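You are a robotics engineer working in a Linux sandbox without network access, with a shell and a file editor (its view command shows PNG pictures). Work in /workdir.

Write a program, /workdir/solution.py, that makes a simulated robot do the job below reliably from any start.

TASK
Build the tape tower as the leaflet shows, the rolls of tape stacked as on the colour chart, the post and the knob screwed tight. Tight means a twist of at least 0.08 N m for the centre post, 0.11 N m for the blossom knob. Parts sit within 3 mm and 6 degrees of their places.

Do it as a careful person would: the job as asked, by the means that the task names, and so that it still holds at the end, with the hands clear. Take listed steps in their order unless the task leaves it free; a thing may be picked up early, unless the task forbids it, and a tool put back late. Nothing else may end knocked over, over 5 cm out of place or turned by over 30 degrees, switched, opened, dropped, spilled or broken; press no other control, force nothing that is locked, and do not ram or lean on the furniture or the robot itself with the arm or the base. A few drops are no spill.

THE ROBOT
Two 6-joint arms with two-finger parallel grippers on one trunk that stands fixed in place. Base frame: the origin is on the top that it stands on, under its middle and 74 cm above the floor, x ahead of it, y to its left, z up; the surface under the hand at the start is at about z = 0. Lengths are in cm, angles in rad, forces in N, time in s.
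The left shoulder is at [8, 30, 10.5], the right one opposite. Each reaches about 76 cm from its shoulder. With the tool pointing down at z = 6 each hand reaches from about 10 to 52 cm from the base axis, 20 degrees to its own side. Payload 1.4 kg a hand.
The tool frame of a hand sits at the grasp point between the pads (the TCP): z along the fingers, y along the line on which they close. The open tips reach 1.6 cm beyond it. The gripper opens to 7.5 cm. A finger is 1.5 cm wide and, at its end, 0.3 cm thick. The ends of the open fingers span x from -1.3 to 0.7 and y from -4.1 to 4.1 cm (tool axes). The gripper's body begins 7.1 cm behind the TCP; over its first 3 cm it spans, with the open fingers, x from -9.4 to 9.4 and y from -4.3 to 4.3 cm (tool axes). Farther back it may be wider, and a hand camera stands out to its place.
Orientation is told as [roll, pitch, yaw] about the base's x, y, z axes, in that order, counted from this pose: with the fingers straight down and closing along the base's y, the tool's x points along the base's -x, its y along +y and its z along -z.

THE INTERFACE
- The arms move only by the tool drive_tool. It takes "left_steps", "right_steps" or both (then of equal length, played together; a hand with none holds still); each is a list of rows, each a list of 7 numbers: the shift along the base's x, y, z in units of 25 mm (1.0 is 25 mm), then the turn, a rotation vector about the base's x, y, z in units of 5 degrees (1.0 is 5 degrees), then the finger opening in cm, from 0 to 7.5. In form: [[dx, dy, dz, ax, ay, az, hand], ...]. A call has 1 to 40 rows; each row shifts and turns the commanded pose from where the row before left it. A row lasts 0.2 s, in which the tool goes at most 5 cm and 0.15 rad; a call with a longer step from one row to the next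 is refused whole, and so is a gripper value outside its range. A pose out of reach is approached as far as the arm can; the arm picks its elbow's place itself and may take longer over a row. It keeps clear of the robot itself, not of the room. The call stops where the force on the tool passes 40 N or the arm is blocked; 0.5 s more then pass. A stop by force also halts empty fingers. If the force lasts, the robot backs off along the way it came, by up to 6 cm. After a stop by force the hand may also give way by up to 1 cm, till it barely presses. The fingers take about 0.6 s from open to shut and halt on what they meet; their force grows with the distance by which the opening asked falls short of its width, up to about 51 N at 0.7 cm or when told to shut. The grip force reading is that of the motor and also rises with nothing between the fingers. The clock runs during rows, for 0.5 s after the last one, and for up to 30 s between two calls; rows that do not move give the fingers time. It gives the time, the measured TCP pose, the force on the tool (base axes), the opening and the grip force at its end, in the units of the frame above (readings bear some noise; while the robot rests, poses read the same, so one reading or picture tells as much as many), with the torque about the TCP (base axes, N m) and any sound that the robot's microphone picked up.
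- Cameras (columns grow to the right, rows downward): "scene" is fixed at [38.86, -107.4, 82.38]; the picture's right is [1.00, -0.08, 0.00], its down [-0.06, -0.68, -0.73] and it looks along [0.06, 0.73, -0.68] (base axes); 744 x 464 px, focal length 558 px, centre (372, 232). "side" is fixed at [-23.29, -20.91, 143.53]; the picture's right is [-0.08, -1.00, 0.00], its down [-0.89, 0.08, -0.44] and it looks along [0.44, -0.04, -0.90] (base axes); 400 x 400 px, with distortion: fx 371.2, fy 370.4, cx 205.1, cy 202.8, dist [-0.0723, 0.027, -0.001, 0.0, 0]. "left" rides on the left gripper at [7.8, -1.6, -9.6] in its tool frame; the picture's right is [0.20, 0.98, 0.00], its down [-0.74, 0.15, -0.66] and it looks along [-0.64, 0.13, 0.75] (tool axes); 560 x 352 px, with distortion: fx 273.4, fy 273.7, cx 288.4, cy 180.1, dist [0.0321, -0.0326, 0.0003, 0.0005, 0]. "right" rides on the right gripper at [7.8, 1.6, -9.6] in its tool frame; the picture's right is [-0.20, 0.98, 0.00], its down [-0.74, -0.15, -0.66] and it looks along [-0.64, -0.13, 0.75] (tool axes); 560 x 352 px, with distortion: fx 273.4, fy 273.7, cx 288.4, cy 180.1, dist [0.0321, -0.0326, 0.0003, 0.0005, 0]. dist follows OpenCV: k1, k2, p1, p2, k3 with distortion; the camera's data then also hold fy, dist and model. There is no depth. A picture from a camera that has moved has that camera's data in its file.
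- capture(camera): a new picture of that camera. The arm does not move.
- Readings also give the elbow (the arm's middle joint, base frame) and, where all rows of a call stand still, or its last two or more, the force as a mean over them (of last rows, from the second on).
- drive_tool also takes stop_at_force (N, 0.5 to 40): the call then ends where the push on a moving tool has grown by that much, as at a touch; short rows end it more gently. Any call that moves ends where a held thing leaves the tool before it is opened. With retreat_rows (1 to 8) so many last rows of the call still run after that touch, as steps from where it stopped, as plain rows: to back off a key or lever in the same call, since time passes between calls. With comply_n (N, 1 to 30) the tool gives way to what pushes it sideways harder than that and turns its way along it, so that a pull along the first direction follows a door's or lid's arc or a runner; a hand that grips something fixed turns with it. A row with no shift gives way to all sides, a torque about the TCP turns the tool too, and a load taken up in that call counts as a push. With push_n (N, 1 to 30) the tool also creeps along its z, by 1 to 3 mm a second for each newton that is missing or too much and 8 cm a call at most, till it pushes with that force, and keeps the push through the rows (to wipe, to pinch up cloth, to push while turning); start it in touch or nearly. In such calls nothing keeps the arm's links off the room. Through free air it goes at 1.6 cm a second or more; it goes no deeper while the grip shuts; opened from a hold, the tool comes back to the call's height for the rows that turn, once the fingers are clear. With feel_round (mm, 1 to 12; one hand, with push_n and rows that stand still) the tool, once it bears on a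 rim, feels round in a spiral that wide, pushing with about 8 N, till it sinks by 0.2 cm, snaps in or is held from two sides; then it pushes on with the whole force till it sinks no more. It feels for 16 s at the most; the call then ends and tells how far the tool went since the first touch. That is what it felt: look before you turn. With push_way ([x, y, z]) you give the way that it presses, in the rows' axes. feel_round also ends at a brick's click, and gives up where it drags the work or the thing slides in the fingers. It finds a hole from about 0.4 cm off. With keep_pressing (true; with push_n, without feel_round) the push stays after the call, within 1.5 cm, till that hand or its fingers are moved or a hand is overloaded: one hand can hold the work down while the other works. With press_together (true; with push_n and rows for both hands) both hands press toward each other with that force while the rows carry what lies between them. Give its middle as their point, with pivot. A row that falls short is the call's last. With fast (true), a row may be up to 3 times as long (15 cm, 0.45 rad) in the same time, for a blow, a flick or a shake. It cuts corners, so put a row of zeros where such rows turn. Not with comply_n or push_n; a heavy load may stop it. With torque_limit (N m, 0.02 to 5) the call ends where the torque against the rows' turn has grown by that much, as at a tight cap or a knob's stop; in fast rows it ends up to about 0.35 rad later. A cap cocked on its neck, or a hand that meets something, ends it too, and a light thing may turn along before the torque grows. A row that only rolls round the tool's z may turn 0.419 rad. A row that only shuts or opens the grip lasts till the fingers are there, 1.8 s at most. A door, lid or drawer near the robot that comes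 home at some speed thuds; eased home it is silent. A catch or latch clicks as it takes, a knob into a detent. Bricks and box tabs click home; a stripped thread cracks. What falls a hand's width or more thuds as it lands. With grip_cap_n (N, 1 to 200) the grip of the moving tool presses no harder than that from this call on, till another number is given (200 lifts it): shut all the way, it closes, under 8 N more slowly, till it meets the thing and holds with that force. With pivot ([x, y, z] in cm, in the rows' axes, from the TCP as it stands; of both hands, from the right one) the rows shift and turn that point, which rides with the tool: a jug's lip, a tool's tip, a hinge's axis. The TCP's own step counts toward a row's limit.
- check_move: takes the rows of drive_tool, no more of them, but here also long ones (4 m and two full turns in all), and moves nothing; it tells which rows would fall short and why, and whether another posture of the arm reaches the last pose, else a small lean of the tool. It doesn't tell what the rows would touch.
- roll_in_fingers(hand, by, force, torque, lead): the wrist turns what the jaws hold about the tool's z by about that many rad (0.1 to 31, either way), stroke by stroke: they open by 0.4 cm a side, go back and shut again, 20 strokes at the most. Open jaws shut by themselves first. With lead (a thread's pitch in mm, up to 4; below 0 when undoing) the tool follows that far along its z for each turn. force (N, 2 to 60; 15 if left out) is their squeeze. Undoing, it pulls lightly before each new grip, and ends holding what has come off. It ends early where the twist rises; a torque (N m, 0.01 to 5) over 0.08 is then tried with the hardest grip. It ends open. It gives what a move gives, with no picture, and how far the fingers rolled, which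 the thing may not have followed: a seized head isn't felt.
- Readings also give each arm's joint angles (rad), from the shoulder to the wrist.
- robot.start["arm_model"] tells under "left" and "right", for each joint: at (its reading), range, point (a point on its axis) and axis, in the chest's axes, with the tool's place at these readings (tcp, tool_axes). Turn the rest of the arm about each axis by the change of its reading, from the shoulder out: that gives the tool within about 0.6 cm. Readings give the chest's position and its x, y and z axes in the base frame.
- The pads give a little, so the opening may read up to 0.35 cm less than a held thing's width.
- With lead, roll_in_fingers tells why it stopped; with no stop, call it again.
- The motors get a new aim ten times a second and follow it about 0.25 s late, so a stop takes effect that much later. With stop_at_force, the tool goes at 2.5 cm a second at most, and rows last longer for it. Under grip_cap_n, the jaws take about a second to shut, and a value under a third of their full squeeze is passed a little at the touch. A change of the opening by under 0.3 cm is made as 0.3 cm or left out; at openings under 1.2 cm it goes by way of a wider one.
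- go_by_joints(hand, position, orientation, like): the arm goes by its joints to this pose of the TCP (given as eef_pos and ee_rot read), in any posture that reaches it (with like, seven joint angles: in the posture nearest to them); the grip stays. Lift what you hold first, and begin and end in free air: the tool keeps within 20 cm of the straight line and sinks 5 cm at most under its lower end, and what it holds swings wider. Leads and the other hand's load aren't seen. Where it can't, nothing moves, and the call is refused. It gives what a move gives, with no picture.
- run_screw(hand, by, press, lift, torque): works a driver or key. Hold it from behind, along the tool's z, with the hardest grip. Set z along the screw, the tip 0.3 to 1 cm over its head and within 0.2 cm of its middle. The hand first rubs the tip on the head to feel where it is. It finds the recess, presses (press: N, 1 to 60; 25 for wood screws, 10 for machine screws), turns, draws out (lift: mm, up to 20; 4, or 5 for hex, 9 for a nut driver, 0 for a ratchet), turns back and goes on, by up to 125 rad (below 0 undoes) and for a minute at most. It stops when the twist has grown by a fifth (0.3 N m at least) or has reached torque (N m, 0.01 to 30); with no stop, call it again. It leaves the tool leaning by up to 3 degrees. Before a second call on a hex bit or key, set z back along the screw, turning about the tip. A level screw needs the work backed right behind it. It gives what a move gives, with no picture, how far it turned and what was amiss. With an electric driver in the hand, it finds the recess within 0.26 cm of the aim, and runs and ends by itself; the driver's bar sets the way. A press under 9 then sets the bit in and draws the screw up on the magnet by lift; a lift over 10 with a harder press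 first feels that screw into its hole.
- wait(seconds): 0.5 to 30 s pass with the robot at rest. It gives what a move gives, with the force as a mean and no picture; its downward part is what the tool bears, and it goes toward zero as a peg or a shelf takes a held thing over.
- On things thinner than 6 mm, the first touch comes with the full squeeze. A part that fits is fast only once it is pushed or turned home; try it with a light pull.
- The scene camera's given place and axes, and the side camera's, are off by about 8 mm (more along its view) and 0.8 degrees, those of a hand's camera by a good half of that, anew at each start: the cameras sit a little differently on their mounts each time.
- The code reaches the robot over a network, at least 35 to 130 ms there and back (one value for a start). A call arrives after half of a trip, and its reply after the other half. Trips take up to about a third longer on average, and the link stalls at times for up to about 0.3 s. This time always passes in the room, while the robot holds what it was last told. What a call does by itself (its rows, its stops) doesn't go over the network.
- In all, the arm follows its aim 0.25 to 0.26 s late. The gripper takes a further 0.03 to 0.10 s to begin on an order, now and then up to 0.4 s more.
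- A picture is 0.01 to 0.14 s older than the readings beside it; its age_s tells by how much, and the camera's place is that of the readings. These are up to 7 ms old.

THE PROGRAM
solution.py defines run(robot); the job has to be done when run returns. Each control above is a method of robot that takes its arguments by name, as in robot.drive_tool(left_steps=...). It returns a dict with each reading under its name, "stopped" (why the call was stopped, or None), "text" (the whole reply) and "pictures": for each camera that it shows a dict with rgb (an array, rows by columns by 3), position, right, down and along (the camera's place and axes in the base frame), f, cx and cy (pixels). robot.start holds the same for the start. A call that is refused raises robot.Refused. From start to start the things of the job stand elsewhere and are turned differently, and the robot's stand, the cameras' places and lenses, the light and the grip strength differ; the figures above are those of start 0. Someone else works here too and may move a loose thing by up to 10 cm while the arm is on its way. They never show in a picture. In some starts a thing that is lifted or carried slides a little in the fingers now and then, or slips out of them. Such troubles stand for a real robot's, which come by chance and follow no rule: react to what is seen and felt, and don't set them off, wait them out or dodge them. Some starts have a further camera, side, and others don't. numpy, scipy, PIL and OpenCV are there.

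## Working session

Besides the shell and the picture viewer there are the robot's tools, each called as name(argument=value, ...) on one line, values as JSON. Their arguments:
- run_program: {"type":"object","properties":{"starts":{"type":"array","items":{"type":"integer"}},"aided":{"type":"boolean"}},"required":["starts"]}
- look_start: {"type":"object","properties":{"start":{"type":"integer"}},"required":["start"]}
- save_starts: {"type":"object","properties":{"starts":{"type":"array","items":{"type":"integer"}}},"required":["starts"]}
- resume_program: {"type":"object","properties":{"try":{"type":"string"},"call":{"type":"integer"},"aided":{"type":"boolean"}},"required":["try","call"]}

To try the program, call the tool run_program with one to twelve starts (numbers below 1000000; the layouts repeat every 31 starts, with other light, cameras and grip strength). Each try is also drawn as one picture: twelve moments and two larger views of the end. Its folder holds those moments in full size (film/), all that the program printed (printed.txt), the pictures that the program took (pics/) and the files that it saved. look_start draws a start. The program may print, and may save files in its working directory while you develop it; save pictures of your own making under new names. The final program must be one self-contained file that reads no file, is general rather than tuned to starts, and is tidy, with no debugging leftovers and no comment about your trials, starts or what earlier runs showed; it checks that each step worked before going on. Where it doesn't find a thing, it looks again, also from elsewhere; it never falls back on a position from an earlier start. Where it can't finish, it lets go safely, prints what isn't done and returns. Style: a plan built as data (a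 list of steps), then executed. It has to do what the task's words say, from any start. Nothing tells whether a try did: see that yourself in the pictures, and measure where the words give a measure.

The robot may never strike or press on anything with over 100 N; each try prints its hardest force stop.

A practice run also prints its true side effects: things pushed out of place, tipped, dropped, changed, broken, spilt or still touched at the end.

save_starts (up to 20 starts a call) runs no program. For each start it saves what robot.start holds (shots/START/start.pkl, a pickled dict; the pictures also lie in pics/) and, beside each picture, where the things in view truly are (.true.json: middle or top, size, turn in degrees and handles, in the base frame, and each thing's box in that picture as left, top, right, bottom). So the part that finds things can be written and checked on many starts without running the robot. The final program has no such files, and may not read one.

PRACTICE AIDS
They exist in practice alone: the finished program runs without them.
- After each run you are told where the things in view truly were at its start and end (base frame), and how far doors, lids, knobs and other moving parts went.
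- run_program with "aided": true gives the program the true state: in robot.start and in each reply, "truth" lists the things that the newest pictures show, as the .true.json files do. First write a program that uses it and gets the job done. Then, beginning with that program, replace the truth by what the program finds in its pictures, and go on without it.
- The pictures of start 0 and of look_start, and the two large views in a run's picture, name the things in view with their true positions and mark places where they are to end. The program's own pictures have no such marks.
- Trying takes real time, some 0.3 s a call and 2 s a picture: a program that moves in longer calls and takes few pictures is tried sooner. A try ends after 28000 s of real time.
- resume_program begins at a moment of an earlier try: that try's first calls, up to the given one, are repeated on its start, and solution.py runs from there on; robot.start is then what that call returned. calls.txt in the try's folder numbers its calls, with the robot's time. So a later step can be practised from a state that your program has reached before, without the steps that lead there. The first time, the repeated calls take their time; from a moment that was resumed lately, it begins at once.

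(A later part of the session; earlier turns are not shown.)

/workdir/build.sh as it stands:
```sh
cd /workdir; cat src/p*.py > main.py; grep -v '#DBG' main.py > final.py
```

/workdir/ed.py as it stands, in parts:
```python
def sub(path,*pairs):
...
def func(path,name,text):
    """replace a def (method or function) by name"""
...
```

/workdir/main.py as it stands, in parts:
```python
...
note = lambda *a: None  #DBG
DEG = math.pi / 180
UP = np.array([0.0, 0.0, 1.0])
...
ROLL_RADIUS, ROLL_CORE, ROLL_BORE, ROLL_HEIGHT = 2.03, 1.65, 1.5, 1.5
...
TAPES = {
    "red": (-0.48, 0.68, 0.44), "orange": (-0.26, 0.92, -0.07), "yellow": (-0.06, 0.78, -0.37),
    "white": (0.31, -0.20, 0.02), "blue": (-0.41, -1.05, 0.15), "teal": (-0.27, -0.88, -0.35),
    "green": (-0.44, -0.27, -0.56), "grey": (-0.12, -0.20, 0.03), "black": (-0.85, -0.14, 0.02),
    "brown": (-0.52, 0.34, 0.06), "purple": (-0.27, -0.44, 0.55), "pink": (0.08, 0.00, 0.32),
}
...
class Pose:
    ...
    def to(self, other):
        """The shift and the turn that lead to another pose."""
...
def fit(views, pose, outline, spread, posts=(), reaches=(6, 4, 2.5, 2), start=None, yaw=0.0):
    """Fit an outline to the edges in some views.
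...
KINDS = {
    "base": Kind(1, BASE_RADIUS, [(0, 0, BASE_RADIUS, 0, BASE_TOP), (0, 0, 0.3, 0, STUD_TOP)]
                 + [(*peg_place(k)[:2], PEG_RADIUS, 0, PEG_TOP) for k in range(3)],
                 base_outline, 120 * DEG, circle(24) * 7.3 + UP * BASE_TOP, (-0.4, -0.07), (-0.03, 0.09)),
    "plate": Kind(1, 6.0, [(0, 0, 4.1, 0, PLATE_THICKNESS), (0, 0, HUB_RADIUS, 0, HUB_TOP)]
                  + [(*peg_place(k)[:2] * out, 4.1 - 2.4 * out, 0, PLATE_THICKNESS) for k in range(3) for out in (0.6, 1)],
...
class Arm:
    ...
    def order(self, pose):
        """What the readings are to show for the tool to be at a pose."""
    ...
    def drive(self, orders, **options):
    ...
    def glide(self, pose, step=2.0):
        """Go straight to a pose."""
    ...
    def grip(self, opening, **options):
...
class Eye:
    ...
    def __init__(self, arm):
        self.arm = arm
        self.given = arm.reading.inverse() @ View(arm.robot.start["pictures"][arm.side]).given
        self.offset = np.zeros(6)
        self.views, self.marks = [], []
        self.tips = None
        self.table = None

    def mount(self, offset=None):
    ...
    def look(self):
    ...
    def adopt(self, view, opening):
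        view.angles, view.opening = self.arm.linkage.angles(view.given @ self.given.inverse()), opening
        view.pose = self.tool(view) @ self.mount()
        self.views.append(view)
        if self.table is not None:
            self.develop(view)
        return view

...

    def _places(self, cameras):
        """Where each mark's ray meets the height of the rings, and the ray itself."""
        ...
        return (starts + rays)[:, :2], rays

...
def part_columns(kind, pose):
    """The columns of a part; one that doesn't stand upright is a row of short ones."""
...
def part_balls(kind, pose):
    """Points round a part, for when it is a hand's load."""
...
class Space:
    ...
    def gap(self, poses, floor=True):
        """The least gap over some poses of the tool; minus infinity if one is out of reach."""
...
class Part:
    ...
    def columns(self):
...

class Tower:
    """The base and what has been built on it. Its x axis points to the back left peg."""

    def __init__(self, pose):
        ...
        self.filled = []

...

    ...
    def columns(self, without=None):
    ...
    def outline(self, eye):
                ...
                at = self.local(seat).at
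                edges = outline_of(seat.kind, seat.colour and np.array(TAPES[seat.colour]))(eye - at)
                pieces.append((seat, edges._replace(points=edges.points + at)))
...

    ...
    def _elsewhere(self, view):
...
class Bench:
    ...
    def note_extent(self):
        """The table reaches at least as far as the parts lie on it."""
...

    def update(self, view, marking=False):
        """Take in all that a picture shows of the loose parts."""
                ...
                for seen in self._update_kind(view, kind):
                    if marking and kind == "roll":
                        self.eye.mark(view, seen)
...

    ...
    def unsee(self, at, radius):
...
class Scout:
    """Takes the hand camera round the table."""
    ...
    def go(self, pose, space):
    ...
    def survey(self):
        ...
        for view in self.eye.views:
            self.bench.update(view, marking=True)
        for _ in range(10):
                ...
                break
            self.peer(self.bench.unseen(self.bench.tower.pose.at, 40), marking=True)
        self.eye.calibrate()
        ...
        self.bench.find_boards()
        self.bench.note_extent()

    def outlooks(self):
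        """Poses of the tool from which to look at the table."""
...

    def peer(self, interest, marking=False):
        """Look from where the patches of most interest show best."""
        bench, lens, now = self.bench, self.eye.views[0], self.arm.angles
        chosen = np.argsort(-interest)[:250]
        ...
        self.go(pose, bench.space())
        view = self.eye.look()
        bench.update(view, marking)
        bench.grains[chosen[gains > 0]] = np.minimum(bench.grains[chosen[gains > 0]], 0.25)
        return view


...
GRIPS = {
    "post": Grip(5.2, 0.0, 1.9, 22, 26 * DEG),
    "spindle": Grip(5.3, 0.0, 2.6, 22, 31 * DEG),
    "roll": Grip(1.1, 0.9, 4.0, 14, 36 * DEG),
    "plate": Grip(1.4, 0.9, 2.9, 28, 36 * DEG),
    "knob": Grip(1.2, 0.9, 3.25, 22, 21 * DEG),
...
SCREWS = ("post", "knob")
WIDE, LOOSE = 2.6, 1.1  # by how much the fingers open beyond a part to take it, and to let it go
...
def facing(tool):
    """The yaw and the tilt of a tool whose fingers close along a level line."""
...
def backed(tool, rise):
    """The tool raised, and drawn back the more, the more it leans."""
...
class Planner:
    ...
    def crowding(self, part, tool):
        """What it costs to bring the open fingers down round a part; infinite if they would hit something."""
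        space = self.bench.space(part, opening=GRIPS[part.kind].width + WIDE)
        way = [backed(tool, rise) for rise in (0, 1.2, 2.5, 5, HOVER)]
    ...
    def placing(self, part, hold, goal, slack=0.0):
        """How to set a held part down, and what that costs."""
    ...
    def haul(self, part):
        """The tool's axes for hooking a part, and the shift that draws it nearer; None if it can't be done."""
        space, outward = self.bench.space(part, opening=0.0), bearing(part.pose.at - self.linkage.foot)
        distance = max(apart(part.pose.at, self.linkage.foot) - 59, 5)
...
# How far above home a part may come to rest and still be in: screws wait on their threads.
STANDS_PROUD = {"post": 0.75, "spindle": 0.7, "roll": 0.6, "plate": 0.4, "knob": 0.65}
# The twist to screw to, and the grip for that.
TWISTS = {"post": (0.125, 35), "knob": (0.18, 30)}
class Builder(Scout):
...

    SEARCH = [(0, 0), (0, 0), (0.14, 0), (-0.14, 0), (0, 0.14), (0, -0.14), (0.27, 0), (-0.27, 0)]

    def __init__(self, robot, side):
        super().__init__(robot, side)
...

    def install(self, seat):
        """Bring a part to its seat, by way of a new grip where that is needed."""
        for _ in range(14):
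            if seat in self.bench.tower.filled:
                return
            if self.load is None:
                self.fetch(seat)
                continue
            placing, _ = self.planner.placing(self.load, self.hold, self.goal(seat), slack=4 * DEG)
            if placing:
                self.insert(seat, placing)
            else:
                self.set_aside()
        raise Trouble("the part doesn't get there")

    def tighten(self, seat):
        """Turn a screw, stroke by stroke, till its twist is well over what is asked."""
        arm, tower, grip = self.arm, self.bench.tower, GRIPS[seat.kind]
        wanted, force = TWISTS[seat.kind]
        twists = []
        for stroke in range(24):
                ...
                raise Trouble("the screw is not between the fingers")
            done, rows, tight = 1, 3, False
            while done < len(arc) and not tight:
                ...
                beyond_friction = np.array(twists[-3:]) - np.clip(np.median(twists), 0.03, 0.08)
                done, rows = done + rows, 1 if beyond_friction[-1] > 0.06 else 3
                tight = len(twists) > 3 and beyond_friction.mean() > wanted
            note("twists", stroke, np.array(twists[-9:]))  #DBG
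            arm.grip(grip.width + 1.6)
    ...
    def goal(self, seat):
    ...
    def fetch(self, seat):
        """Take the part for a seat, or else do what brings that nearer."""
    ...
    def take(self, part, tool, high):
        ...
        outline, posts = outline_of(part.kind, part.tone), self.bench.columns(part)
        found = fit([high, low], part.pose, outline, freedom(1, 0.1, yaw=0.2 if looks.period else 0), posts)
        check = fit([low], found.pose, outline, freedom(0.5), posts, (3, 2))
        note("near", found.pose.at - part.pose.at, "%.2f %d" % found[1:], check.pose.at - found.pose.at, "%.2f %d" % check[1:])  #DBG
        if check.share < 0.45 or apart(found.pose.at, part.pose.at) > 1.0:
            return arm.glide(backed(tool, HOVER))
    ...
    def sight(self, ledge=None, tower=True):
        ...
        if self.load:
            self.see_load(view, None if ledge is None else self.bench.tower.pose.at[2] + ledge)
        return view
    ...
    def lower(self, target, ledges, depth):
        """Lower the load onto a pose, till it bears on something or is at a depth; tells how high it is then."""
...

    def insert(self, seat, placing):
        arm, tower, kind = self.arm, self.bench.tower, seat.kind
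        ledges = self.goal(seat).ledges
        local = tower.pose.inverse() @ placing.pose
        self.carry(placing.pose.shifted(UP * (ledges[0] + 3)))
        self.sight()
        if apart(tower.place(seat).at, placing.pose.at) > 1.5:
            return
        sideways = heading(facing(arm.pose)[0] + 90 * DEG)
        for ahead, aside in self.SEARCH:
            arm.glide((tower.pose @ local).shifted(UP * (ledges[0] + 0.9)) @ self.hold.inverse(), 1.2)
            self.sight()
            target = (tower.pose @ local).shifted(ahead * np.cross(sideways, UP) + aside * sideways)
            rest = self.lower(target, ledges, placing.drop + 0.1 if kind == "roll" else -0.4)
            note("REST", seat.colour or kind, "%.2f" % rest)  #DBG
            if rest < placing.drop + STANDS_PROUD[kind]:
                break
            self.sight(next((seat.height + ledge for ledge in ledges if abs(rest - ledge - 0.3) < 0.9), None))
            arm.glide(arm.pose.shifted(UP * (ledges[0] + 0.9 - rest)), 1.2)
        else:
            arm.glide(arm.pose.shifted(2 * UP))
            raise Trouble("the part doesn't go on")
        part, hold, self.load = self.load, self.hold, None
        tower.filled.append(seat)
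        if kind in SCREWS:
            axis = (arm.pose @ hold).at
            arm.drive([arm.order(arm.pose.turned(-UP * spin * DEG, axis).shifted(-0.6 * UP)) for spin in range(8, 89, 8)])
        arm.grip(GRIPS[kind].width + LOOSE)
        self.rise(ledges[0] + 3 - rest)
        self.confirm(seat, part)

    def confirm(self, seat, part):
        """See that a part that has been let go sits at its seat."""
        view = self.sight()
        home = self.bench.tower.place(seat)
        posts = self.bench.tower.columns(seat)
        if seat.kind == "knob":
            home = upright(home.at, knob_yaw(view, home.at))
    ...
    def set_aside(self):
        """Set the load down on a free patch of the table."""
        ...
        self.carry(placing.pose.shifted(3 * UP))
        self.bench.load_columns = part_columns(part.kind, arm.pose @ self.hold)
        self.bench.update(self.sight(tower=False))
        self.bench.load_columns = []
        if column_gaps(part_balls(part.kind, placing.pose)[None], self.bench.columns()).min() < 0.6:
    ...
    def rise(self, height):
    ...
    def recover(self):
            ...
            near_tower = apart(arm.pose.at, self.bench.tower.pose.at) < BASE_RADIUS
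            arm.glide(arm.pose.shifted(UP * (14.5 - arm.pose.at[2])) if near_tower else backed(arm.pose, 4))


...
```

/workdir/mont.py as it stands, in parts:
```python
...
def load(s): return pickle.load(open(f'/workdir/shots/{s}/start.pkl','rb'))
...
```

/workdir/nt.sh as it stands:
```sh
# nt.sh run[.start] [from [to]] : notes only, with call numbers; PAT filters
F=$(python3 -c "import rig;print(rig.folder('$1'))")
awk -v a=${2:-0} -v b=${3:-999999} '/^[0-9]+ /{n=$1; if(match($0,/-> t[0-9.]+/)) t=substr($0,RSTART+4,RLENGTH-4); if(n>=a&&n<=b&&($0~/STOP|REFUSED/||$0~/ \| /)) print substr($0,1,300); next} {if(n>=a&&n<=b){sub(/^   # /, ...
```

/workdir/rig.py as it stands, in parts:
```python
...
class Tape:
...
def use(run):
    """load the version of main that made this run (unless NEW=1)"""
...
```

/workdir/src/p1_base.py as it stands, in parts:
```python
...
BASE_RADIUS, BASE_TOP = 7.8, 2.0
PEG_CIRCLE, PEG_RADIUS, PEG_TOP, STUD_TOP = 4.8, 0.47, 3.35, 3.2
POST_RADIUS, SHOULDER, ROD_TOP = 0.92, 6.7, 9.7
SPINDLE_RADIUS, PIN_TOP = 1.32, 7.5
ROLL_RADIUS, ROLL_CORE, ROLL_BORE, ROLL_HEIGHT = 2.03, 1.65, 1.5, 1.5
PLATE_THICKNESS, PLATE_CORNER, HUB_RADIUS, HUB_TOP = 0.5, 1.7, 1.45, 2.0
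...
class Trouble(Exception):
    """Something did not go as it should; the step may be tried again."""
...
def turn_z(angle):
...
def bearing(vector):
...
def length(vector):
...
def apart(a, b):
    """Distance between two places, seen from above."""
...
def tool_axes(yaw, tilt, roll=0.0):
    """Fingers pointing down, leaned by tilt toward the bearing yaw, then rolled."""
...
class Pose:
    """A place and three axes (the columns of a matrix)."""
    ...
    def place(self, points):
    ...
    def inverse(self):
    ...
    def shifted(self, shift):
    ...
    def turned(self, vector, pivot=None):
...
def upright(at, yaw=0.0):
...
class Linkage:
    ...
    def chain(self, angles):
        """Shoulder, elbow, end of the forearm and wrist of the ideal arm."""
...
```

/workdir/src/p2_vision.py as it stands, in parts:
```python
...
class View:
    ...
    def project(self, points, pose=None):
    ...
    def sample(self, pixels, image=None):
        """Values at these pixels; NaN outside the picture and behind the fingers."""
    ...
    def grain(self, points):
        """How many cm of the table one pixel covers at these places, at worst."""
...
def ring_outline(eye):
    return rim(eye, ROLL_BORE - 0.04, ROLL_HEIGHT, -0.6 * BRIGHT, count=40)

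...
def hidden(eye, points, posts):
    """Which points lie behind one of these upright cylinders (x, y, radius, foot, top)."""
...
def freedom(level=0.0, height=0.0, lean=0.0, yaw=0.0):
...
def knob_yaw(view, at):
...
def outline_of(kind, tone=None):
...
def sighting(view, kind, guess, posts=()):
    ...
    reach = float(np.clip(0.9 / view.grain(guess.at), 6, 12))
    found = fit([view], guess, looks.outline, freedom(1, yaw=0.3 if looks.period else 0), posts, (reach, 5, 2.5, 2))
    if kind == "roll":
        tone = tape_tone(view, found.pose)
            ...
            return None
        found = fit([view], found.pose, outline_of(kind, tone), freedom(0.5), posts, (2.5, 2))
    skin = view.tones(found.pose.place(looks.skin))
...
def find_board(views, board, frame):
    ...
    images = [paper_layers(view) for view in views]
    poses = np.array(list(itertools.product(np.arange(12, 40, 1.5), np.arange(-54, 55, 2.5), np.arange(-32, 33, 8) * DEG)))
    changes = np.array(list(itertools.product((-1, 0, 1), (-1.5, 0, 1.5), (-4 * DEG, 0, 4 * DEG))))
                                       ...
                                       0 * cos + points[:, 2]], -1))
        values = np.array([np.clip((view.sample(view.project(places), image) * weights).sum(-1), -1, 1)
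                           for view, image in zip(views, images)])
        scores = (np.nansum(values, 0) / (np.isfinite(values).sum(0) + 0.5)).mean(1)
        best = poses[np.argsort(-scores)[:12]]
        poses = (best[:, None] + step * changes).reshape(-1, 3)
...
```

```bash
cd /workdir && python3 - <<'E'
from ed import *
sub('p1','4.8, 0.47, 3.35, 3.2','4.8, 0.47, 3.35, 3.35','= 0.92, 6.7, 9.7','= 0.95, 6.7, 9.7','= 2.03, 1.65, 1.5, 1.5','= 2.04, 1.66, 1.5, 1.5')
sub('p2','ROLL_BORE - 0.04, ROLL_HEIGHT','ROLL_BORE - 0.0013 * length(eye), ROLL_HEIGHT',
'''    found = fit([view], guess, looks.outline, freedom(1, yaw=0.3 if looks.period else 0), posts, (reach, 5, 2.5, 2))
''','''    height = 0.3 * (view.grain(guess.at) < 0.11)
    found = fit([view], guess, looks.outline, freedom(1, height, yaw=0.3 if looks.period else 0), posts, (reach, 5, 2.5, 2))
''','outline_of(kind, tone), freedom(0.5), posts, (2.5, 2))','outline_of(kind, tone), freedom(0.5, height), posts, (2.5, 2))')
func('p5','track','''
    def track(self, view, posts, steady):
        """Fit the tower anew to a picture; tells whether it shows. If steady, it can only have shifted a little."""
        spread = freedom(0.4, 0.05, 0.004, 0.006) if steady else freedom(0.5, 0.2, 0.004, 0.06)
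        for guess in itertools.chain([self.pose], () if steady else self._elsewhere(view)):
            found = fit([view], guess, self.outline, spread, posts, (10, 6, 4, 2.5, 2))
            if found.share > 0.35 and found.count > (10 if steady else 18 if guess is self.pose else 45):
                self.pose = upright(found.pose.at, found.pose.yaw)
                self.last = found[1:]  #DBG
                return True
        return False
''')
sub('p7','space = self.bench.space(part, opening=GRIPS[part.kind].width + WIDE)','space = self.bench.space(part, opening=GRIPS[part.kind].width + WIDE, floor=part.pose.at[2])',
 'self.bench.space(part, opening=0.0)','self.bench.space(part, opening=0.0, floor=part.pose.at[2])')
sub('p8','done, rows, tight = 1, 3, False','done, rows, tight = 1, 2, False',
'''                done, rows = done + rows, 1 if beyond_friction[-1] > 0.06 else 3
                tight = len(twists) > 3 and beyond_friction.mean() > wanted
''','''                done, rows = done + rows, 1 if beyond_friction[-1] > 0.05 else 2
                tight = len(twists) > 2 and max(beyond_friction.mean(), beyond_friction[-1] - 0.08) > wanted
''','freedom(1, 0.1, yaw=0.2 if looks.period else 0), posts)','freedom(1, 0.3, yaw=0.2 if looks.period else 0), posts)',
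'outline, freedom(0.5), posts, (3, 2))','outline, freedom(0.5, 0.1), posts, (3, 2))','if check.share < 0.45 or','if check.share < 0.4 or',
'''    SEARCH = [(0, 0), (0, 0), (0.14, 0), (-0.14, 0), (0, 0.14), (0, -0.14), (0.27, 0), (-0.27, 0)]

''','',
'''# The twist to screw''','''# What is tried when a part lands on a ledge: shifts ahead and aside, or turns of a plate that is on the rod.
SHIFTS = [(0, 0), (0.13, 0), (-0.13, 0), (0, 0.13), (0, -0.13), (0.26, 0), (-0.26, 0)]
SPINS = np.array([2, -2, 4, -4, 6.5, -6.5]) * DEG
# The twist to screw''')
func('p8','carry','''
    def space(self):
        """What the hand has to keep clear of, with its load if it has one."""
        if self.load is None:
            return self.bench.space(opening=self.arm.opening)
        return self.bench.space(opening=GRIPS[self.load.kind].width, load=part_balls(self.load.kind, self.hold))

    def carry(self, pose):
        """Take the load through free air till it is at a pose."""
        self.go(pose @ self.hold.inverse(), self.space())

    def load_columns(self, tool):
        return part_columns(self.load.kind, tool @ self.hold) if self.load else []

    def overlook(self):
        """Look at the tower from beside it, where the fingers and their load hide little of it."""
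        tower, lens, space = self.bench.tower, self.eye.views[-1], self.space()
        outward = bearing(tower.pose.at - self.foot)

        def shown(tool):
            camera = tool @ self.eye.mount()
            points = tower.pose.place(tower.outline(tower.pose.inverse().place(camera.at)).points)
            inside = np.isfinite(lens.sample(lens.project(points, camera))[:, 0])
            return (inside & ~hidden(camera.at, points, self.load_columns(tool))).sum()

        tools = [Pose(tower.pose.at + turn_z(outward) @ [-back, side, height], tool_axes(outward + spin * DEG, tilt * DEG))
                 for back, side, height, spin, tilt in itertools.product((2, 6, 10), (-13, -8, 8, 13), (16, 20), (-25, 0, 25), (10, 22))]
        tools = sorted((tool for tool in tools if space.gap([tool]) > 2), key=shown, reverse=True)
        for tool in tools[:1] + [tool for tool in tools if apart(tool.at, tools[0].at) > 12][:1]:
            self.go(tool, space)
            view = self.eye.look()
            if tower.track(view, self.load_columns(self.eye.tool(view)), steady=False):
                note("overlook", tower.pose.at, "%.1f" % (tower.pose.yaw / DEG), "%.2f %d" % tower.last)  #DBG
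                return view
        raise Trouble("the tower is nowhere to be seen")
''')
func('p8','sight','''
    def sight(self, ledge=None):
        """See where the tower is and how the load sits; ledge is a height on which the load rests."""
        view, tower = self.eye.look(), self.bench.tower
        before = tower.pose  #DBG
        if not tower.track(view, self.load_columns(self.eye.tool(view)), steady=self.load is not None):
            raise Trouble("the tower doesn't show")
        note("tower", tower.pose.at - before.at, "%.1f" % ((tower.pose.yaw - before.yaw) / DEG), "z %.2f" % tower.pose.at[2], "%.2f %d" % tower.last)  #DBG
        if self.load:
            self.see_load(view, None if ledge is None else tower.pose.at[2] + ledge)
        return view
''')
func('p8','see_load','''
    def see_load(self, view, height=None):
        """Fit the load to a picture: where it was, or else slid down the pads. height is that of its foot, if known."""
        tool, kind = self.eye.tool(view), self.load.kind
        pose, yaw, outline = tool @ self.hold, facing(tool)[0], outline_of(kind, self.load.tone)
        if height is not None:
            pose = Pose([*pose.at[:2], height], pose.axes)
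        spin = 0.1 * bool(KINDS[kind].period)
        found = fit([view], pose, outline, [0.25, 0.12, 0.03, 0.02, 0.03, spin], (), (8, 5, 2.5, 2), yaw=yaw)
        fits = [found]  #DBG
        if found.share < 0.5 or apart(found.pose.at, pose.at) > 0.17:
            spread = [0.25, 0.12, 0.8 if height is None else 0.03, 0.02, 0.12, 2 * spin]
            starts = [pose.shifted(-down * UP).turned(spin * sense * UP) for sense in ((-2, 0, 2) if spin else (0,))
                      for down in ((0, 0.4, 0.8, 1.3) if height is None else (0,))]
            slid = max((fit([view], pose, outline, spread, (), (12, 8, 5, 2.5, 2), start, yaw) for start in starts),
                       key=lambda each: each.share)
            fits.append(slid)  #DBG
            found = slid if slid.share > found.share + 0.05 else found
        note("inhand", *(f"{(turn_z(-yaw) @ d[0]).round(2)} {(turn_z(-yaw) @ d[1] / DEG).round(1)} {f.share:.2f} {f.count}" for f in fits for d in [(tool @ self.hold).to(f.pose)]))  #DBG
        if found.share > 0.3:
            self.hold = tool.inverse() @ found.pose
''')
func('p8','insert','''
    def insert(self, seat, placing):
        """Set the load on its seat, looking and trying again where it lands on a ledge, and let it go."""
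        arm, tower, kind = self.arm, self.bench.tower, seat.kind
        ledges, local = self.goal(seat).ledges, tower.pose.inverse() @ placing.pose
        if kind == "plate":
            self.see_load(self.overlook())
        self.carry((tower.pose @ local).shifted(UP * (ledges[0] + 3)))
        self.sight()
        shifts, spins, shift, spin, height = iter(SHIFTS), iter(SPINS), (0, 0), 0.0, ledges[0] + 0.9
        while shift is not None and spin is not None:
            arm.glide((tower.pose @ local).shifted(UP * height) @ self.hold.inverse(), 1.2)
            self.sight()
            target = (tower.pose @ local).shifted(turn_z(facing(arm.pose)[0]) @ [*shift, 0]).turned(UP * spin)
            rest = self.lower(target, ledges, placing.drop + 0.1 if kind == "roll" else -0.4)
            note("REST", seat.colour or kind, "%.2f" % rest, shift, "%.1f" % (spin / DEG))  #DBG
            if rest < placing.drop + STANDS_PROUD[kind]:
                return self.release(seat, ledges[0] + 3 - rest)
            self.sight(next((seat.height + ledge for ledge in ledges if -0.4 < rest - ledge < 1.2), None))
            if kind == "plate" and rest < ledges[1] + 0.7:
                spin, height = next(spins, None), ledges[1] + 0.7
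            else:
                shift, height = next(shifts, None), ledges[0] + 0.9
            arm.glide(arm.pose.shifted(UP * max(height - rest, 0.5)), 1.2)
        raise Trouble("the part doesn't go on")

    def release(self, seat, rise):
        """Let the load go at its seat; a screw is first started on its thread."""
        arm, part, axis = self.arm, self.load, (self.arm.pose @ self.hold).at
        if seat.kind in SCREWS:
            arm.drive([arm.order(arm.pose.turned(-UP * spin * DEG, axis).shifted(-0.6 * UP)) for spin in range(8, 89, 8)])
        self.load = None
        self.bench.tower.filled.append(seat)
        arm.grip(GRIPS[seat.kind].width + LOOSE)
        self.rise(rise)
        self.confirm(seat, part)
''')
sub('p8','''        self.bench.load_columns = part_columns(part.kind, arm.pose @ self.hold)
        self.bench.update(self.sight(tower=False))
''','''        view = self.eye.look()
        self.see_load(view)
        self.bench.load_columns = self.load_columns(arm.pose)
        self.bench.update(view)
''','''else backed(arm.pose, 4))''','''else backed(arm.pose, 4))
        self.overlook()''')
E
sh build.sh; python3 -c "import main"; sh nt.sh 29.16 805 | grep -v "tower\|DONE" | cut -c1-130 | head -24;  sh nt.sh 29.26 650 690| grep -v "tower\|DONE" | cut -c1-130
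```

```text
805 hold [-.06 . .93]
808 inhand [-.02 0 .] [-.2 -.9 7.5] .52 27 [.13 0 -.02] [-.1 -3.8 8.7] .62 32
810 inhand [-.01 0 0] [-.1 .5 1.2] .54 28 [-.02 -.01 -.01] [.1 2. 3.5] .58 31
818 REST knob 1.04
819 inhand [.03 -.01 -.06] [.1 .2 -.6] .56 29 [.02 -.04 -.06] [. 2.2 1.9] .63 33
822 inhand [.02 -.02 0] [. .8 2.7] .53 28 [.06 -.02 -.04] [-.1 1.6 2.3] .60 32
830 REST knob .95
831 inhand [-.01 . .] [. .6 -.1] .58 31 [-.04 -.01 .01] [-.1 1.7 -.3] .64 34
834 inhand [-.01 -.01 0] [-.2 .3 -.9] .62 33 [.03 -.02 -.04] [-.2 . -.2] .62 33
842 REST knob .98
843 inhand [.02 -.01 -.01] [-.1 0 .7] .57 30 [.03 .02 -.01] [0 -2.3 -.2] .53 28
846 inhand [-.02 0 0] [-.1 .7 .4] .58 31 [.14 -.02 -.12] [-.1 .6 -.4] .66 35
856 REST knob .43
860 CONFIRM knob [0 0 .36] .0 .52 34
875 twists 0 [.02 .04 .07 .04 .09 .04 .06 .06 .05]
892 twists 1 [.02 .07 .07 .1 .06 .09 .1 .05 .04]
908 twists 2 [.05 .08 .06 .09 .07 .06 .1 .09 .06]
923 twists 3 [.04 .06 .04 .05 .09 .06 .07 .11 .08]
939 twists 4 [.04 .06 .09 .06 .03 .07 .07 .06 .02]
955 twists 5 [.04 .04 .12 .12 .03 .07 .04 .05 .06]
971 twists 6 [.09 .07 .06 .07 .07 .06 .03 .08 .05]
986 twists 7 [-.01 .07 .04 .08 .1 .05 .05 .06 .07]
1002 twists 8 [.09 .06 .06 .03 .04 .08 .08 .09 .05]
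1020 twists 9 [.09 .1 .08 .08 .08 .08 .04 .06 .27]
650 hover True [-.24 .02 .]
651 fetch purple [18.15 30.03 .] r 12 [-59.86 .]
651 TROUBLE no clear way
653 fetch purple [18.15 30.03 .] r 12 [-59.86 .]
655 hover True [-.01 .01 .]
656 fetch purple [18.14 30.04 .] r 12 [30.2 -15.]
658 hover True [-.03 -.03 .]
661 near [.03 -.08 .11] .51 98 [. 0 .] .59 69
664 hold [-.07 .04 .79]
667 inhand [. .06 -.01] [-.1 .7 .] .42 38 [.04 .07 -.17] [. 1.2 0] .48 45
669 inhand [-.01 0 -.01] [-.1 . .] .40 36 [.03 . -.11] [. .3 0] .47 43
684 REST purple .20
687 CONFIRM purple [-.01 . .04] .1 .64 27
687 fetch pink [28.57 -15.98 .] r 51 [-63.86 20.]
689 hover False [. . .]
689 fetch pink [28.57 -15.98 .] r 51 [-33.86 20.]
```

```bash
cd /workdir && python3 - <<'E'
from ed import *
func('p8','install','''
    def install(self, seat):
        """Bring a part to its seat, by way of a new grip where that is needed, and see that it sits there."""
        for _ in range(16):
            if seat in self.bench.tower.filled:
                if self.shows(seat, self.sight()) or self.shows(seat, self.overlook()):
                    return
                self.bench.tower.filled.remove(seat)
                self.bench.unsee(self.bench.tower.pose.at, 25)
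                raise Trouble("the part is not at its place")
            if self.load is None:
                self.fetch(seat)
                continue
            placing, _ = self.planner.placing(self.load, self.hold, self.goal(seat), slack=4 * DEG)
            if placing:
                self.insert(seat, placing)
            else:
                self.set_aside()
        raise Trouble("the part doesn't get there")
''')
func('p8','confirm','''
    def shows(self, seat, view):
        """Whether a picture shows a part at a seat."""
        home, outline = self.bench.tower.place(seat), seat_outline(seat)
        if seat.kind == "knob":
            home = upright(home.at, knob_yaw(view, home.at + 0.35 * UP))
        spread = freedom(0.1 if seat.colour else 0.02, 0.5, 0.01, 0.1 * (seat.kind == "knob"))
        found = fit([view], home, outline, spread, self.bench.tower.columns(seat), (8, 5, 2.5, 2))
        note("CONFIRM", seat.colour or seat.kind, found.pose.at - home.at, "%.1f" % (found.pose.lean / DEG), "%.2f %d" % found[1:])  #DBG
        return found.share > 0.35 and found.count > 10 and abs(found.pose.at[2] - home.at[2]) < STANDS_PROUD[seat.kind]
''')
sub('p8','arm, part, axis = self.arm, self.load, (self','arm, axis = self.arm, (self','        self.confirm(seat, part)\n','',
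'{"post": 0.75, "spindle": 0.7, "roll": 0.6, "plate": 0.4, "knob": 0.65}','{"post": 0.82, "spindle": 0.7, "roll": 0.6, "plate": 0.45, "knob": 0.7}')
sub('p5','outline_of(seat.kind, seat.colour and np.array(TAPES[seat.colour]))(eye - at)','seat_outline(seat)(eye - at)',
'''

class Tower:''','''

def seat_outline(seat):
    return outline_of(seat.kind, seat.colour and np.array(TAPES[seat.colour]))


class Tower:''')
E
sh build.sh; python3 -c "import main"
```

```text
(no output)
```

run_program(starts=[5,6,21,24,26,15,0,3], aided=true)

```text
start 5: the program ran to its end; ended at 519 s after 342 calls; force stops 0; side effects: none; picture: runs/030_start5/film.png
truly, at the start (base frame, cm): wooden spindle middle [33.3, 48.1, 3.8], turned -61.0 degrees; wooden spindle middle [44.7, 50.8, 3.8], turned -41.0 degrees; red tape roll middle [10.7, 50.7, 0.8], turned -50.0 degrees; orange tape roll middle [22.0, 4.8, 0.8], turned 176.0 degrees; yellow tape roll middle [32.4, 73.9, 0.8], turned -5.0 degrees; white tape roll middle [2.1, 17.7, 0.8], turned 58.0 degrees; blue tape roll middle [23.0, -8.1, 0.8], turned -46.0 degrees; teal tape roll middle [22.7, 59.7, 0.8], turned -174.0 degrees; green tape roll middle [22.6, 12.0, 0.8], turned -59.0 degrees; grey tape roll middle [21.7, 67.2, 0.8], turned 67.0 degrees; black tape roll middle [43.4, 29.9, 0.8], turned 7.0 degrees; brown tape roll middle [35.2, -10.0, 0.8], turned -33.0 degrees; purple tape roll middle [13.9, 21.1, 0.8], turned -131.0 degrees; pink tape roll middle [43.2, 22.7, 0.8], turned -95.0 degrees; pink top plate middle [40.7, 6.4, 1.0], turned 80.0 degrees; centre post middle [43.6, 16.8, 4.9], turned -75.0 degrees
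truly, at the end (base frame, cm): wooden spindle middle [31.4, 34.1, 5.8], turned -86.0 degrees; wooden spindle middle [31.4, 25.8, 5.8], turned -78.0 degrees; wooden spindle middle [13.7, 34.6, 3.8], turned -71.0 degrees; red tape roll middle [10.7, 50.7, 0.8], turned -50.0 degrees; orange tape roll middle [22.0, 4.8, 0.8], turned 176.0 degrees; yellow tape roll middle [32.4, 73.9, 0.8], turned -5.0 degrees; white tape roll middle [2.1, 17.7, 0.8], turned 58.0 degrees; blue tape roll middle [23.0, -8.1, 0.8], turned -46.0 degrees; teal tape roll middle [22.7, 59.7, 0.8], turned -174.0 degrees; green tape roll middle [22.6, 12.0, 0.8], turned -59.0 degrees; grey tape roll middle [21.7, 67.2, 0.8], turned 67.0 degrees; black tape roll middle [43.4, 29.9, 0.8], turned 7.0 degrees; brown tape roll middle [35.2, -10.0, 0.8], turned -33.0 degrees; purple tape roll middle [13.9, 21.1, 0.8], turned -131.0 degrees; pink tape roll middle [43.2, 22.7, 0.8], turned -95.0 degrees; pink top plate middle [40.7, 6.4, 1.0], turned 80.0 degrees
Trouble while trying to set a spindle on the front peg: the part is nowhere to be seen
Trouble while trying to set a spindle on the front peg: the part is nowhere to be seen
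Trouble while trying to set a spindle on the front peg: the part can't be reached
Trouble while trying to set a spindle on the front peg: the part can't be reached
Trouble while trying to set a spindle on the front peg: the part can't be reached
Trouble while trying to set a spindle on the front peg: the part can't be reached
Not done: set a spindle on the front peg
Not done: stack the red roll at the back left
Not done: stack the orange roll at the back left
Not done: stack the yellow roll at the back left
Not done: stack the white roll at the back left
Not done: stack the blue roll at the back right
Not done: stack the teal roll at the back right
Not done: stack the green roll at the back right
Not done: stack the grey roll at the back right
Not done: stack the black roll at the front
Not done: stack the brown roll at the front
Not done: stack the purple roll at the front
Not done: stack the pink roll at the front
Not done: put the top plate on
Not done: set the blossom knob on the post
Not done: screw the blossom knob tight
Not done: take the hand clear

start 6: the simulator could not run this start; take another

start 21: the simulator could not run this start; take another

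start 24: the simulator could not run this start; take another

start 26: the program ran to its end; ended at 1220 s after 987 calls; force stops 0; side effects: none; picture: runs/030_start26/film.png
truly, at the start (base frame, cm): wooden spindle middle [29.3, 8.3, 3.8], turned -142.0 degrees; wooden spindle middle [35.7, 50.7, 3.8], turned -169.0 degrees; wooden spindle middle [25.2, 43.0, 3.8], turned -169.0 degrees; red tape roll middle [13.3, 48.3, 0.8], turned -53.0 degrees; orange tape roll middle [41.7, 10.2, 0.8], turned -87.0 degrees; yellow tape roll middle [28.1, 36.2, 0.8], turned -84.0 degrees; white tape roll middle [43.0, 18.5, 0.8], turned -13.0 degrees; blue tape roll middle [43.7, 30.2, 0.8], turned -65.0 degrees; teal tape roll middle [20.8, 4.5, 0.8], turned -42.0 degrees; green tape roll middle [15.3, -7.1, 0.8], turned -140.0 degrees; grey tape roll middle [43.3, 58.6, 0.8], turned -80.0 degrees; black tape roll middle [37.0, 39.1, 0.8], turned 4.0 degrees; brown tape roll middle [29.6, -7.7, 0.8], turned -143.0 degrees; purple tape roll middle [16.6, 29.9, 0.8], turned -103.0 degrees; pink tape roll middle [26.6, -16.1, 0.8], turned -24.0 degrees; pink top plate middle [39.9, -2.0, 1.0], turned 84.0 degrees
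truly, at the end (base frame, cm): wooden spindle middle [30.9, 24.3, 5.8], turned -99.0 degrees; wooden spindle middle [23.7, 20.2, 5.8], turned 145.0 degrees; wooden spindle middle [30.8, 16.0, 5.8], turned 131.0 degrees; red tape roll middle [30.9, 24.3, 2.8], turned -102.0 degrees; orange tape roll middle [31.0, 24.2, 4.3], turned -57.0 degrees; yellow tape roll middle [31.0, 24.3, 5.8], turned -97.0 degrees; blue tape roll middle [30.7, 16.1, 2.8], turned -93.0 degrees; teal tape roll middle [30.7, 15.9, 4.3], turned -14.0 degrees; green tape roll middle [30.6, 16.0, 5.8], turned -95.0 degrees; grey tape roll middle [30.7, 15.9, 7.3], turned -145.0 degrees; black tape roll middle [23.7, 20.2, 2.8], turned -38.0 degrees; brown tape roll middle [23.8, 20.2, 4.3], turned -114.0 degrees; purple tape roll middle [23.6, 20.3, 5.8], turned 109.0 degrees; pink tape roll middle [23.6, 20.3, 7.3], turned 11.0 degrees; pink top plate middle [29.1, 21.2, 9.7], turned 149.0 degrees; centre post middle [28.5, 20.2, 6.9], turned -79.0 degrees

start 15: the program ran to its end; ended at 1337 s after 970 calls; force stops 0; side effects: none; picture: runs/030_start15/film.png
truly, at the start (base frame, cm): wooden spindle middle [22.0, -7.7, 3.8], turned -6.0 degrees; wooden spindle middle [12.4, 8.7, 3.8], turned -127.0 degrees; wooden spindle middle [30.7, -15.7, 3.8], turned -15.0 degrees; red tape roll middle [17.0, -26.1, 0.8], turned 36.0 degrees; orange tape roll middle [33.1, -61.2, 0.8], turned -37.0 degrees; yellow tape roll middle [14.1, -1.9, 0.8], turned 90.0 degrees; white tape roll middle [32.3, -48.7, 0.8], turned -34.0 degrees; blue tape roll middle [51.3, -29.8, 0.8], turned -94.0 degrees; teal tape roll middle [48.6, -19.4, 0.8], turned -116.0 degrees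; green tape roll middle [49.4, -43.0, 0.8], turned 146.0 degrees; grey tape roll middle [39.2, -15.5, 0.8], turned 68.0 degrees; black tape roll middle [17.8, -42.6, 0.8], turned -142.0 degrees; brown tape roll middle [57.7, -52.5, 0.8], turned -97.0 degrees; purple tape roll middle [-2.9, -11.1, 0.8], turned -141.0 degrees; pink tape roll middle [26.6, -55.3, 0.8], turned -13.0 degrees; pink top plate middle [61.2, -36.7, 1.0], turned 127.0 degrees
truly, at the end (base frame, cm): wooden spindle middle [33.4, -24.3, 5.8], turned -47.0 degrees; wooden spindle middle [31.2, -32.3, 5.8], turned 162.0 degrees; wooden spindle middle [39.3, -30.2, 5.8], turned -46.0 degrees; red tape roll middle [33.3, -24.3, 2.8], turned 119.0 degrees; orange tape roll middle [33.4, -24.3, 4.3], turned 67.0 degrees; yellow tape roll middle [33.4, -24.2, 5.8], turned 58.0 degrees; white tape roll middle [33.3, -24.3, 7.3], turned 42.0 degrees; blue tape roll middle [39.2, -30.2, 2.8], turned -80.0 degrees; teal tape roll middle [39.2, -30.1, 4.3], turned -130.0 degrees; green tape roll middle [39.2, -30.1, 5.8], turned 163.0 degrees; grey tape roll middle [39.1, -30.2, 7.3], turned 44.0 degrees; black tape roll middle [31.3, -32.2, 2.8], turned -41.0 degrees; brown tape roll middle [31.2, -32.3, 4.3], turned -64.0 degrees; purple tape roll middle [31.4, -32.3, 5.8], turned 127.0 degrees; pink tape roll middle [31.4, -32.3, 7.3], turned 47.0 degrees; pink top plate middle [34.3, -27.7, 9.7], turned -165.0 degrees

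start 0: the program ran to its end; ended at 1530 s after 1226 calls; force stops 0; side effects: none; picture: runs/030_start0/film.png
truly, at the start (base frame, cm): wooden spindle middle [33.7, -1.7, 3.8], turned 128.0 degrees; wooden spindle middle [26.1, -18.8, 3.8], turned 13.0 degrees; wooden spindle middle [36.5, -9.5, 3.8], turned -79.0 degrees; red tape roll middle [16.6, 1.2, 0.8], turned -29.0 degrees; orange tape roll middle [47.9, -41.3, 0.8], turned 20.0 degrees; yellow tape roll middle [26.6, 18.9, 0.8], turned -113.0 degrees; white tape roll middle [24.3, -24.9, 0.8], turned -140.0 degrees; blue tape roll middle [65.6, -28.3, 0.8], turned 90.0 degrees; teal tape roll middle [26.2, 4.7, 0.8], turned -7.0 degrees; green tape roll middle [59.4, -16.7, 0.8], turned -130.0 degrees; grey tape roll middle [12.7, -5.6, 0.8], turned -140.0 degrees; black tape roll middle [25.3, -6.2, 0.8], turned 47.0 degrees; brown tape roll middle [41.1, -58.7, 0.8], turned -61.0 degrees; purple tape roll middle [47.3, -3.6, 0.8], turned 106.0 degrees; pink tape roll middle [43.3, -49.6, 0.8], turned 124.0 degrees; pink top plate middle [72.7, -39.1, 1.0], turned 45.0 degrees
truly, at the end (base frame, cm): wooden spindle middle [38.2, -25.1, 5.8], turned 119.0 degrees; wooden spindle middle [40.5, -17.1, 5.8], turned 34.0 degrees; wooden spindle middle [46.3, -23.1, 5.8], turned -104.0 degrees; red tape roll middle [40.5, -17.1, 2.8], turned -35.0 degrees; orange tape roll middle [40.4, -17.1, 4.3], turned 85.0 degrees; yellow tape roll middle [40.6, -17.1, 5.8], turned 155.0 degrees; white tape roll middle [40.6, -17.1, 7.3], turned -91.0 degrees; blue tape roll middle [46.3, -23.1, 2.8], turned 83.0 degrees; teal tape roll middle [46.3, -23.2, 4.3], turned -58.0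 degrees; green tape roll middle [46.3, -23.1, 5.8], turned -137.0 degrees; grey tape roll middle [46.4, -23.2, 7.3], turned 154.0 degrees; black tape roll middle [38.2, -25.2, 2.8], turned 20.0 degrees; brown tape roll middle [38.3, -25.1, 4.3], turned 17.0 degrees; purple tape roll middle [38.4, -25.1, 5.8], turned 96.0 degrees; pink tape roll middle [38.4, -25.1, 7.3], turned 159.0 degrees; pink top plate middle [42.8, -22.1, 9.7], turned 74.0 degrees
Trouble while trying to set a spindle on the front peg: the part doesn't go on
Trouble while trying to set the blossom knob on the post: the part doesn't go on

start 3: the simulator could not run this start; take another
```

```bash
cd /workdir; free -m; df -h . | tail -1; cat /sys/fs/cgroup/memory.max /sys/fs/cgroup/memory.events 2>/dev/null; for s in 6 21 24 3; do ls -la runs/030_start$s 2>/dev/null | tail -n +4 | awk '{printf "%s:%s ",$9,$5}'; echo; tail -n 2 runs/030_start$s/trace.txt | cut -c1-200; done; du -sh runs
```

```text
               total        used        free      shared  buff/cache   available
Mem:            3984         320        3684          13         207        3664
Swap:              0           0           0
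/dev/vda        252G  4.3G   77G   6% /
.link:36864 pics:12288 printed.txt:72 solution.py:93 tape.pkl:61228453 trace.txt:91511 used.py:100545 
   # hold [ 0.04 -0.01  0.76]
605 drive_tool l=n2 d[0.03, 0.03, 2.77] r[-0.1, 0.3, 0.0] w0.0 -> t705.6 [12.38, 41.8, 5.08] F[-0.4, -0.4, -1.3] T[0.02, -0.01, -0.01] w3.91/10.4
.link:36864 pics:12288 printed.txt:0 solution.py:93 tape.pkl:58195500 trace.txt:88717 used.py:100545 
584 capture camera=left
   # hover True [-0.19 -0.19  0.33]
.link:36864 pics:12288 printed.txt:86 solution.py:93 tape.pkl:65381625 trace.txt:90796 used.py:100545 
613 capture camera=left
   # overlook [26.49  7.51  0.06] 14.4 0.55 102
.link:36864 pics:4096 printed.txt:76 solution.py:93 tape.pkl:56965489 trace.txt:86043 used.py:100545 
   # tower [ 0.03 -0.1  -0.07] -2.2 z -0.08 0.57 70
   # CONFIRM black [-0.04 -0.12 -0.15] 0.1 0.70 7
2.7G	runs
```

```bash
cd /workdir && dmesg 2>/dev/null | grep -i "killed process" | tail -4 | cut -c1-200; stat -c '%y %n' runs/030_start0/used.py runs/030_start0/trace.txt runs/030_start6/trace.txt runs/030_start15/trace.txt runs/029_start16/used.py runs/029_start16/trace.txt; export OMP_NUM_THREADS=1 OPENBLAS_NUM_THREADS=1; cat > prof.py <<'E'
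import sys; sys.path.insert(0,'/workdir')
import rig; main=rig.use(sys.argv[1]); import numpy as np,xd,cProfile,pstats,resource
t=rig.Tape(None,sys.argv[1]); t.quiet=1
rss=lambda: resource.getrusage(resource.RUSAGE_SELF).ru_maxrss//1024
print('rss after load',rss()); s0=main.Scout.survey
def sv(s): print('after tour',rss()); s0(s); print('after survey',rss())
main.Scout.survey=sv
p=cProfile.Profile()
try: p.runcall(xd.run,t)
except rig.End as e: print(e)
print('end',rss())
pstats.Stats(p).sort_stats('cumulative').print_stats('used.py|main.py',24)
E
python3 prof.py 30.15 | grep -v "^$" | sed 's#/workdir/runs/[^/]*/##' | cut -c1-110
```

```text
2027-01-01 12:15:03.356608084 +0000 runs/030_start0/used.py
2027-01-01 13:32:55.461212572 +0000 runs/030_start0/trace.txt
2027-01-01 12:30:59.092426860 +0000 runs/030_start6/trace.txt
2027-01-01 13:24:45.868581120 +0000 runs/030_start15/trace.txt
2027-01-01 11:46:06.754046538 +0000 runs/029_start16/used.py
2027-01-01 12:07:27.210446294 +0000 runs/029_start16/trace.txt
rss after load 191
after tour 325
after survey 444
end 820
         27026326 function calls (27014440 primitive calls) in 57.045 seconds
   Ordered by: cumulative time
   List reduced from 728 to 243 due to restriction <'used.py|main.py'>
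   List reduced from 243 to 24 due to restriction <24>
   ncalls  tottime  percall  cumtime  percall filename:lineno(function)
        1    0.000    0.000   57.065   57.065 used.py:2016(run)
       21    0.000    0.000   33.035    1.573 used.py:2002(carry_out)
       18    0.001    0.000   28.192    1.566 used.py:1651(install)
       18    0.005    0.000   17.775    0.988 used.py:1725(fetch)
     1195    0.744    0.001   17.587    0.015 used.py:465(fit)
       32    0.006    0.000   14.923    0.466 used.py:1270(update)
      126    0.018    0.000   14.555    0.116 used.py:1281(_update_kind)
        1    0.001    0.001   13.994   13.994 used.py:1386(survey)
      177    0.017    0.000   12.896    0.073 used.py:581(first_guesses)
     4302    0.802    0.000   11.490    0.003 used.py:439(trace)
     6635    0.314    0.000   11.425    0.002 used.py:1061(gaps)
      723    0.034    0.000   10.340    0.014 used.py:648(sighting)
        1    0.000    0.000    9.246    9.246 used.py:1370(tour)
     5814    0.032    0.000    9.173    0.002 used.py:1074(gap)
       18    0.001    0.000    8.584    0.477 used.py:1737(hover)
       18    0.002    0.000    8.560    0.476 used.py:1881(insert)
   127/36    0.011    0.000    7.596    0.211 used.py:1498(cheapest)
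       18    0.007    0.000    7.568    0.420 used.py:1540(grasp)
        1    0.001    0.001    7.306    7.306 used.py:888(adjust)
     8430    4.528    0.001    7.049    0.001 used.py:424(hidden)
      559    0.011    0.000    7.022    0.013 used.py:1544(surcharge)
       84    0.004    0.000    6.521    0.078 used.py:1832(sight)
      122    1.581    0.013    6.447    0.053 used.py:535(contrast_places)
       55    1.224    0.022    6.326    0.115 used.py:521(ring_places)
```

```bash
cd /workdir && python3 - <<'E'
from ed import *
sub('p3','''        self.views, self.marks = [], []
''','''        self.views, self.marks = [], []
        self.latest, self.learning = None, True
''','''        self.views.append(view)
''','''        self.latest = view
        if self.learning:
            self.views.append(view)
''','''    def _places(self, cameras):''','''    def stop_learning(self):
        self.views, self.marks, self.learning = [], [], False

    def _places(self, cameras):''')
sub('p5','def update(self, view, marking=False):','def update(self, view):','if marking and kind == "roll":','if self.eye.learning and kind == "roll":')
sub('p6','self.bench.update(view, marking=True)','self.bench.update(view)','40), marking=True)','40))','def peer(self, interest, marking=False):','def peer(self, interest):',
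'bench.update(view, marking)','bench.update(view)','self.bench, self.eye.views[0], self.arm.angles','self.bench, self.eye.latest, self.arm.angles',
'''        self.bench.note_extent()
''','''        self.bench.note_extent()
        self.eye.stop_learning()
''')
sub('p8','self.eye.views[-1]','self.eye.latest')
sub('p2','''        values = np.array([np.clip((view.sample(view.project(places), image) * weights).sum(-1), -1, 1)
                           for view, image in zip(views, images)])
        scores = (np.nansum(values, 0) / (np.isfinite(values).sum(0) + 0.5)).mean(1)
        best''','''        scores = np.concatenate([score(batch) for batch in np.array_split(places, 1 + len(places) // 500)])
        best''','''    poses = np.array(list(itertools.product(np.arange(12, 40''','''
    def score(places):
        values = np.array([np.clip((view.sample(view.project(places), image) * weights).sum(-1), -1, 1)
                           for view, image in zip(views, images)])
        return (np.nansum(values, 0) / (np.isfinite(values).sum(0) + 0.5)).mean(1)

    poses = np.array(list(itertools.product(np.arange(12, 40''')
E
sh build.sh; export OMP_NUM_THREADS=1 OPENBLAS_NUM_THREADS=1; NEW=1 python3 prof.py 30.15 | head -5; for s in 6 21 24 3 15 26 0; do echo "== $s"; PAT="TROU|STOP|REFUS|aside|haul|hover False| \| " sh nt.sh 30.$s | cut -c1-260; PAT="REST" sh nt.sh 30.$s | awk '{printf "%s:%s ", substr($3,1,3),$4}'; echo; done
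```

```text
rss after load 192
after tour 324
after survey 350
end 350
         27093386 function calls (27081500 primitive calls) in 53.967 seconds
== 6
438 hover False [. . .]
537 TROUBLE no clear way
pos:.60 spi:.00 spi:-.11 spi:1.65 spi:-.33 red:.47 ora:.05 yel:.11 whi:.16 blu:.47 tea:.19 gre:.15 gre:.19 bla:.59 bro:.16 
== 21
pos:.56 spi:-.07 spi:.06 spi:.02 red:.44 ora:.09 yel:.14 whi:.15 blu:.50 tea:.09 gre:.15 gre:.17 bla:.55 bro:.12 
== 24
609 TROUBLE the part doesn't get there
pos:.54 spi:-.04 spi:.07 spi:-.13 red:.58 ora:.13 yel:.03 whi:.09 blu:.69 tea:.17 gre:.12 gre:.01 bla:.65 
== 3
25 hover False [. . .]
400 TROUBLE no clear way
pos:.53 spi:-.10 spi:-.12 spi:-.01 red:.64 ora:.08 yel:.07 whi:.12 blu:.43 tea:.16 gre:.18 gre:.20 bla:.14 
== 15
pos:1.43 pos:.48 spi:-.12 spi:.05 spi:.49 red:.41 ora:.03 yel:.18 whi:.01 blu:.55 tea:-.04 gre:-.15 gre:-.10 bla:.49 bro:.17 pur:.12 pin:.33 pla:3.15 pla:3.03 pla:3.14 pla:.05 kno:1.27 kno:.50 
== 26
pos:.86 pos:1.64 pos:1.35 pos:1.38 pos:.47 spi:.08 spi:-.04 spi:-.05 red:.54 ora:.20 yel:.17 whi:.21 blu:.63 tea:.09 gre:.02 gre:.08 bla:.60 bro:.29 pur:-.00 pin:.14 pla:3.11 pla:-.06 kno:.61 
== 0
362 TROUBLE the part doesn't go on
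786 aside [45. -42. .]
949 TROUBLE the part doesn't go on
pos:.45 spi:.00 spi:.05 spi:.72 spi:.84 spi:1.34 spi:1.03 spi:1.76 spi:1.29 spi:1.41 spi:1.35 spi:1.35 spi:-.07 red:.41 ora:.15 yel:.14 whi:.14 blu:2.93 tea:.09 gre:.03 gre:.16 bla:.44 bro:.13 pur:.15 pin:.19 pla:.10 kno:.98 kno:.93 kno:1.01 kno:1.06 kno:.98 kno:1.00 kno:1.06 kno:.88 kno:1.02 kno:1.02 kno:.92 kno:.43 
```

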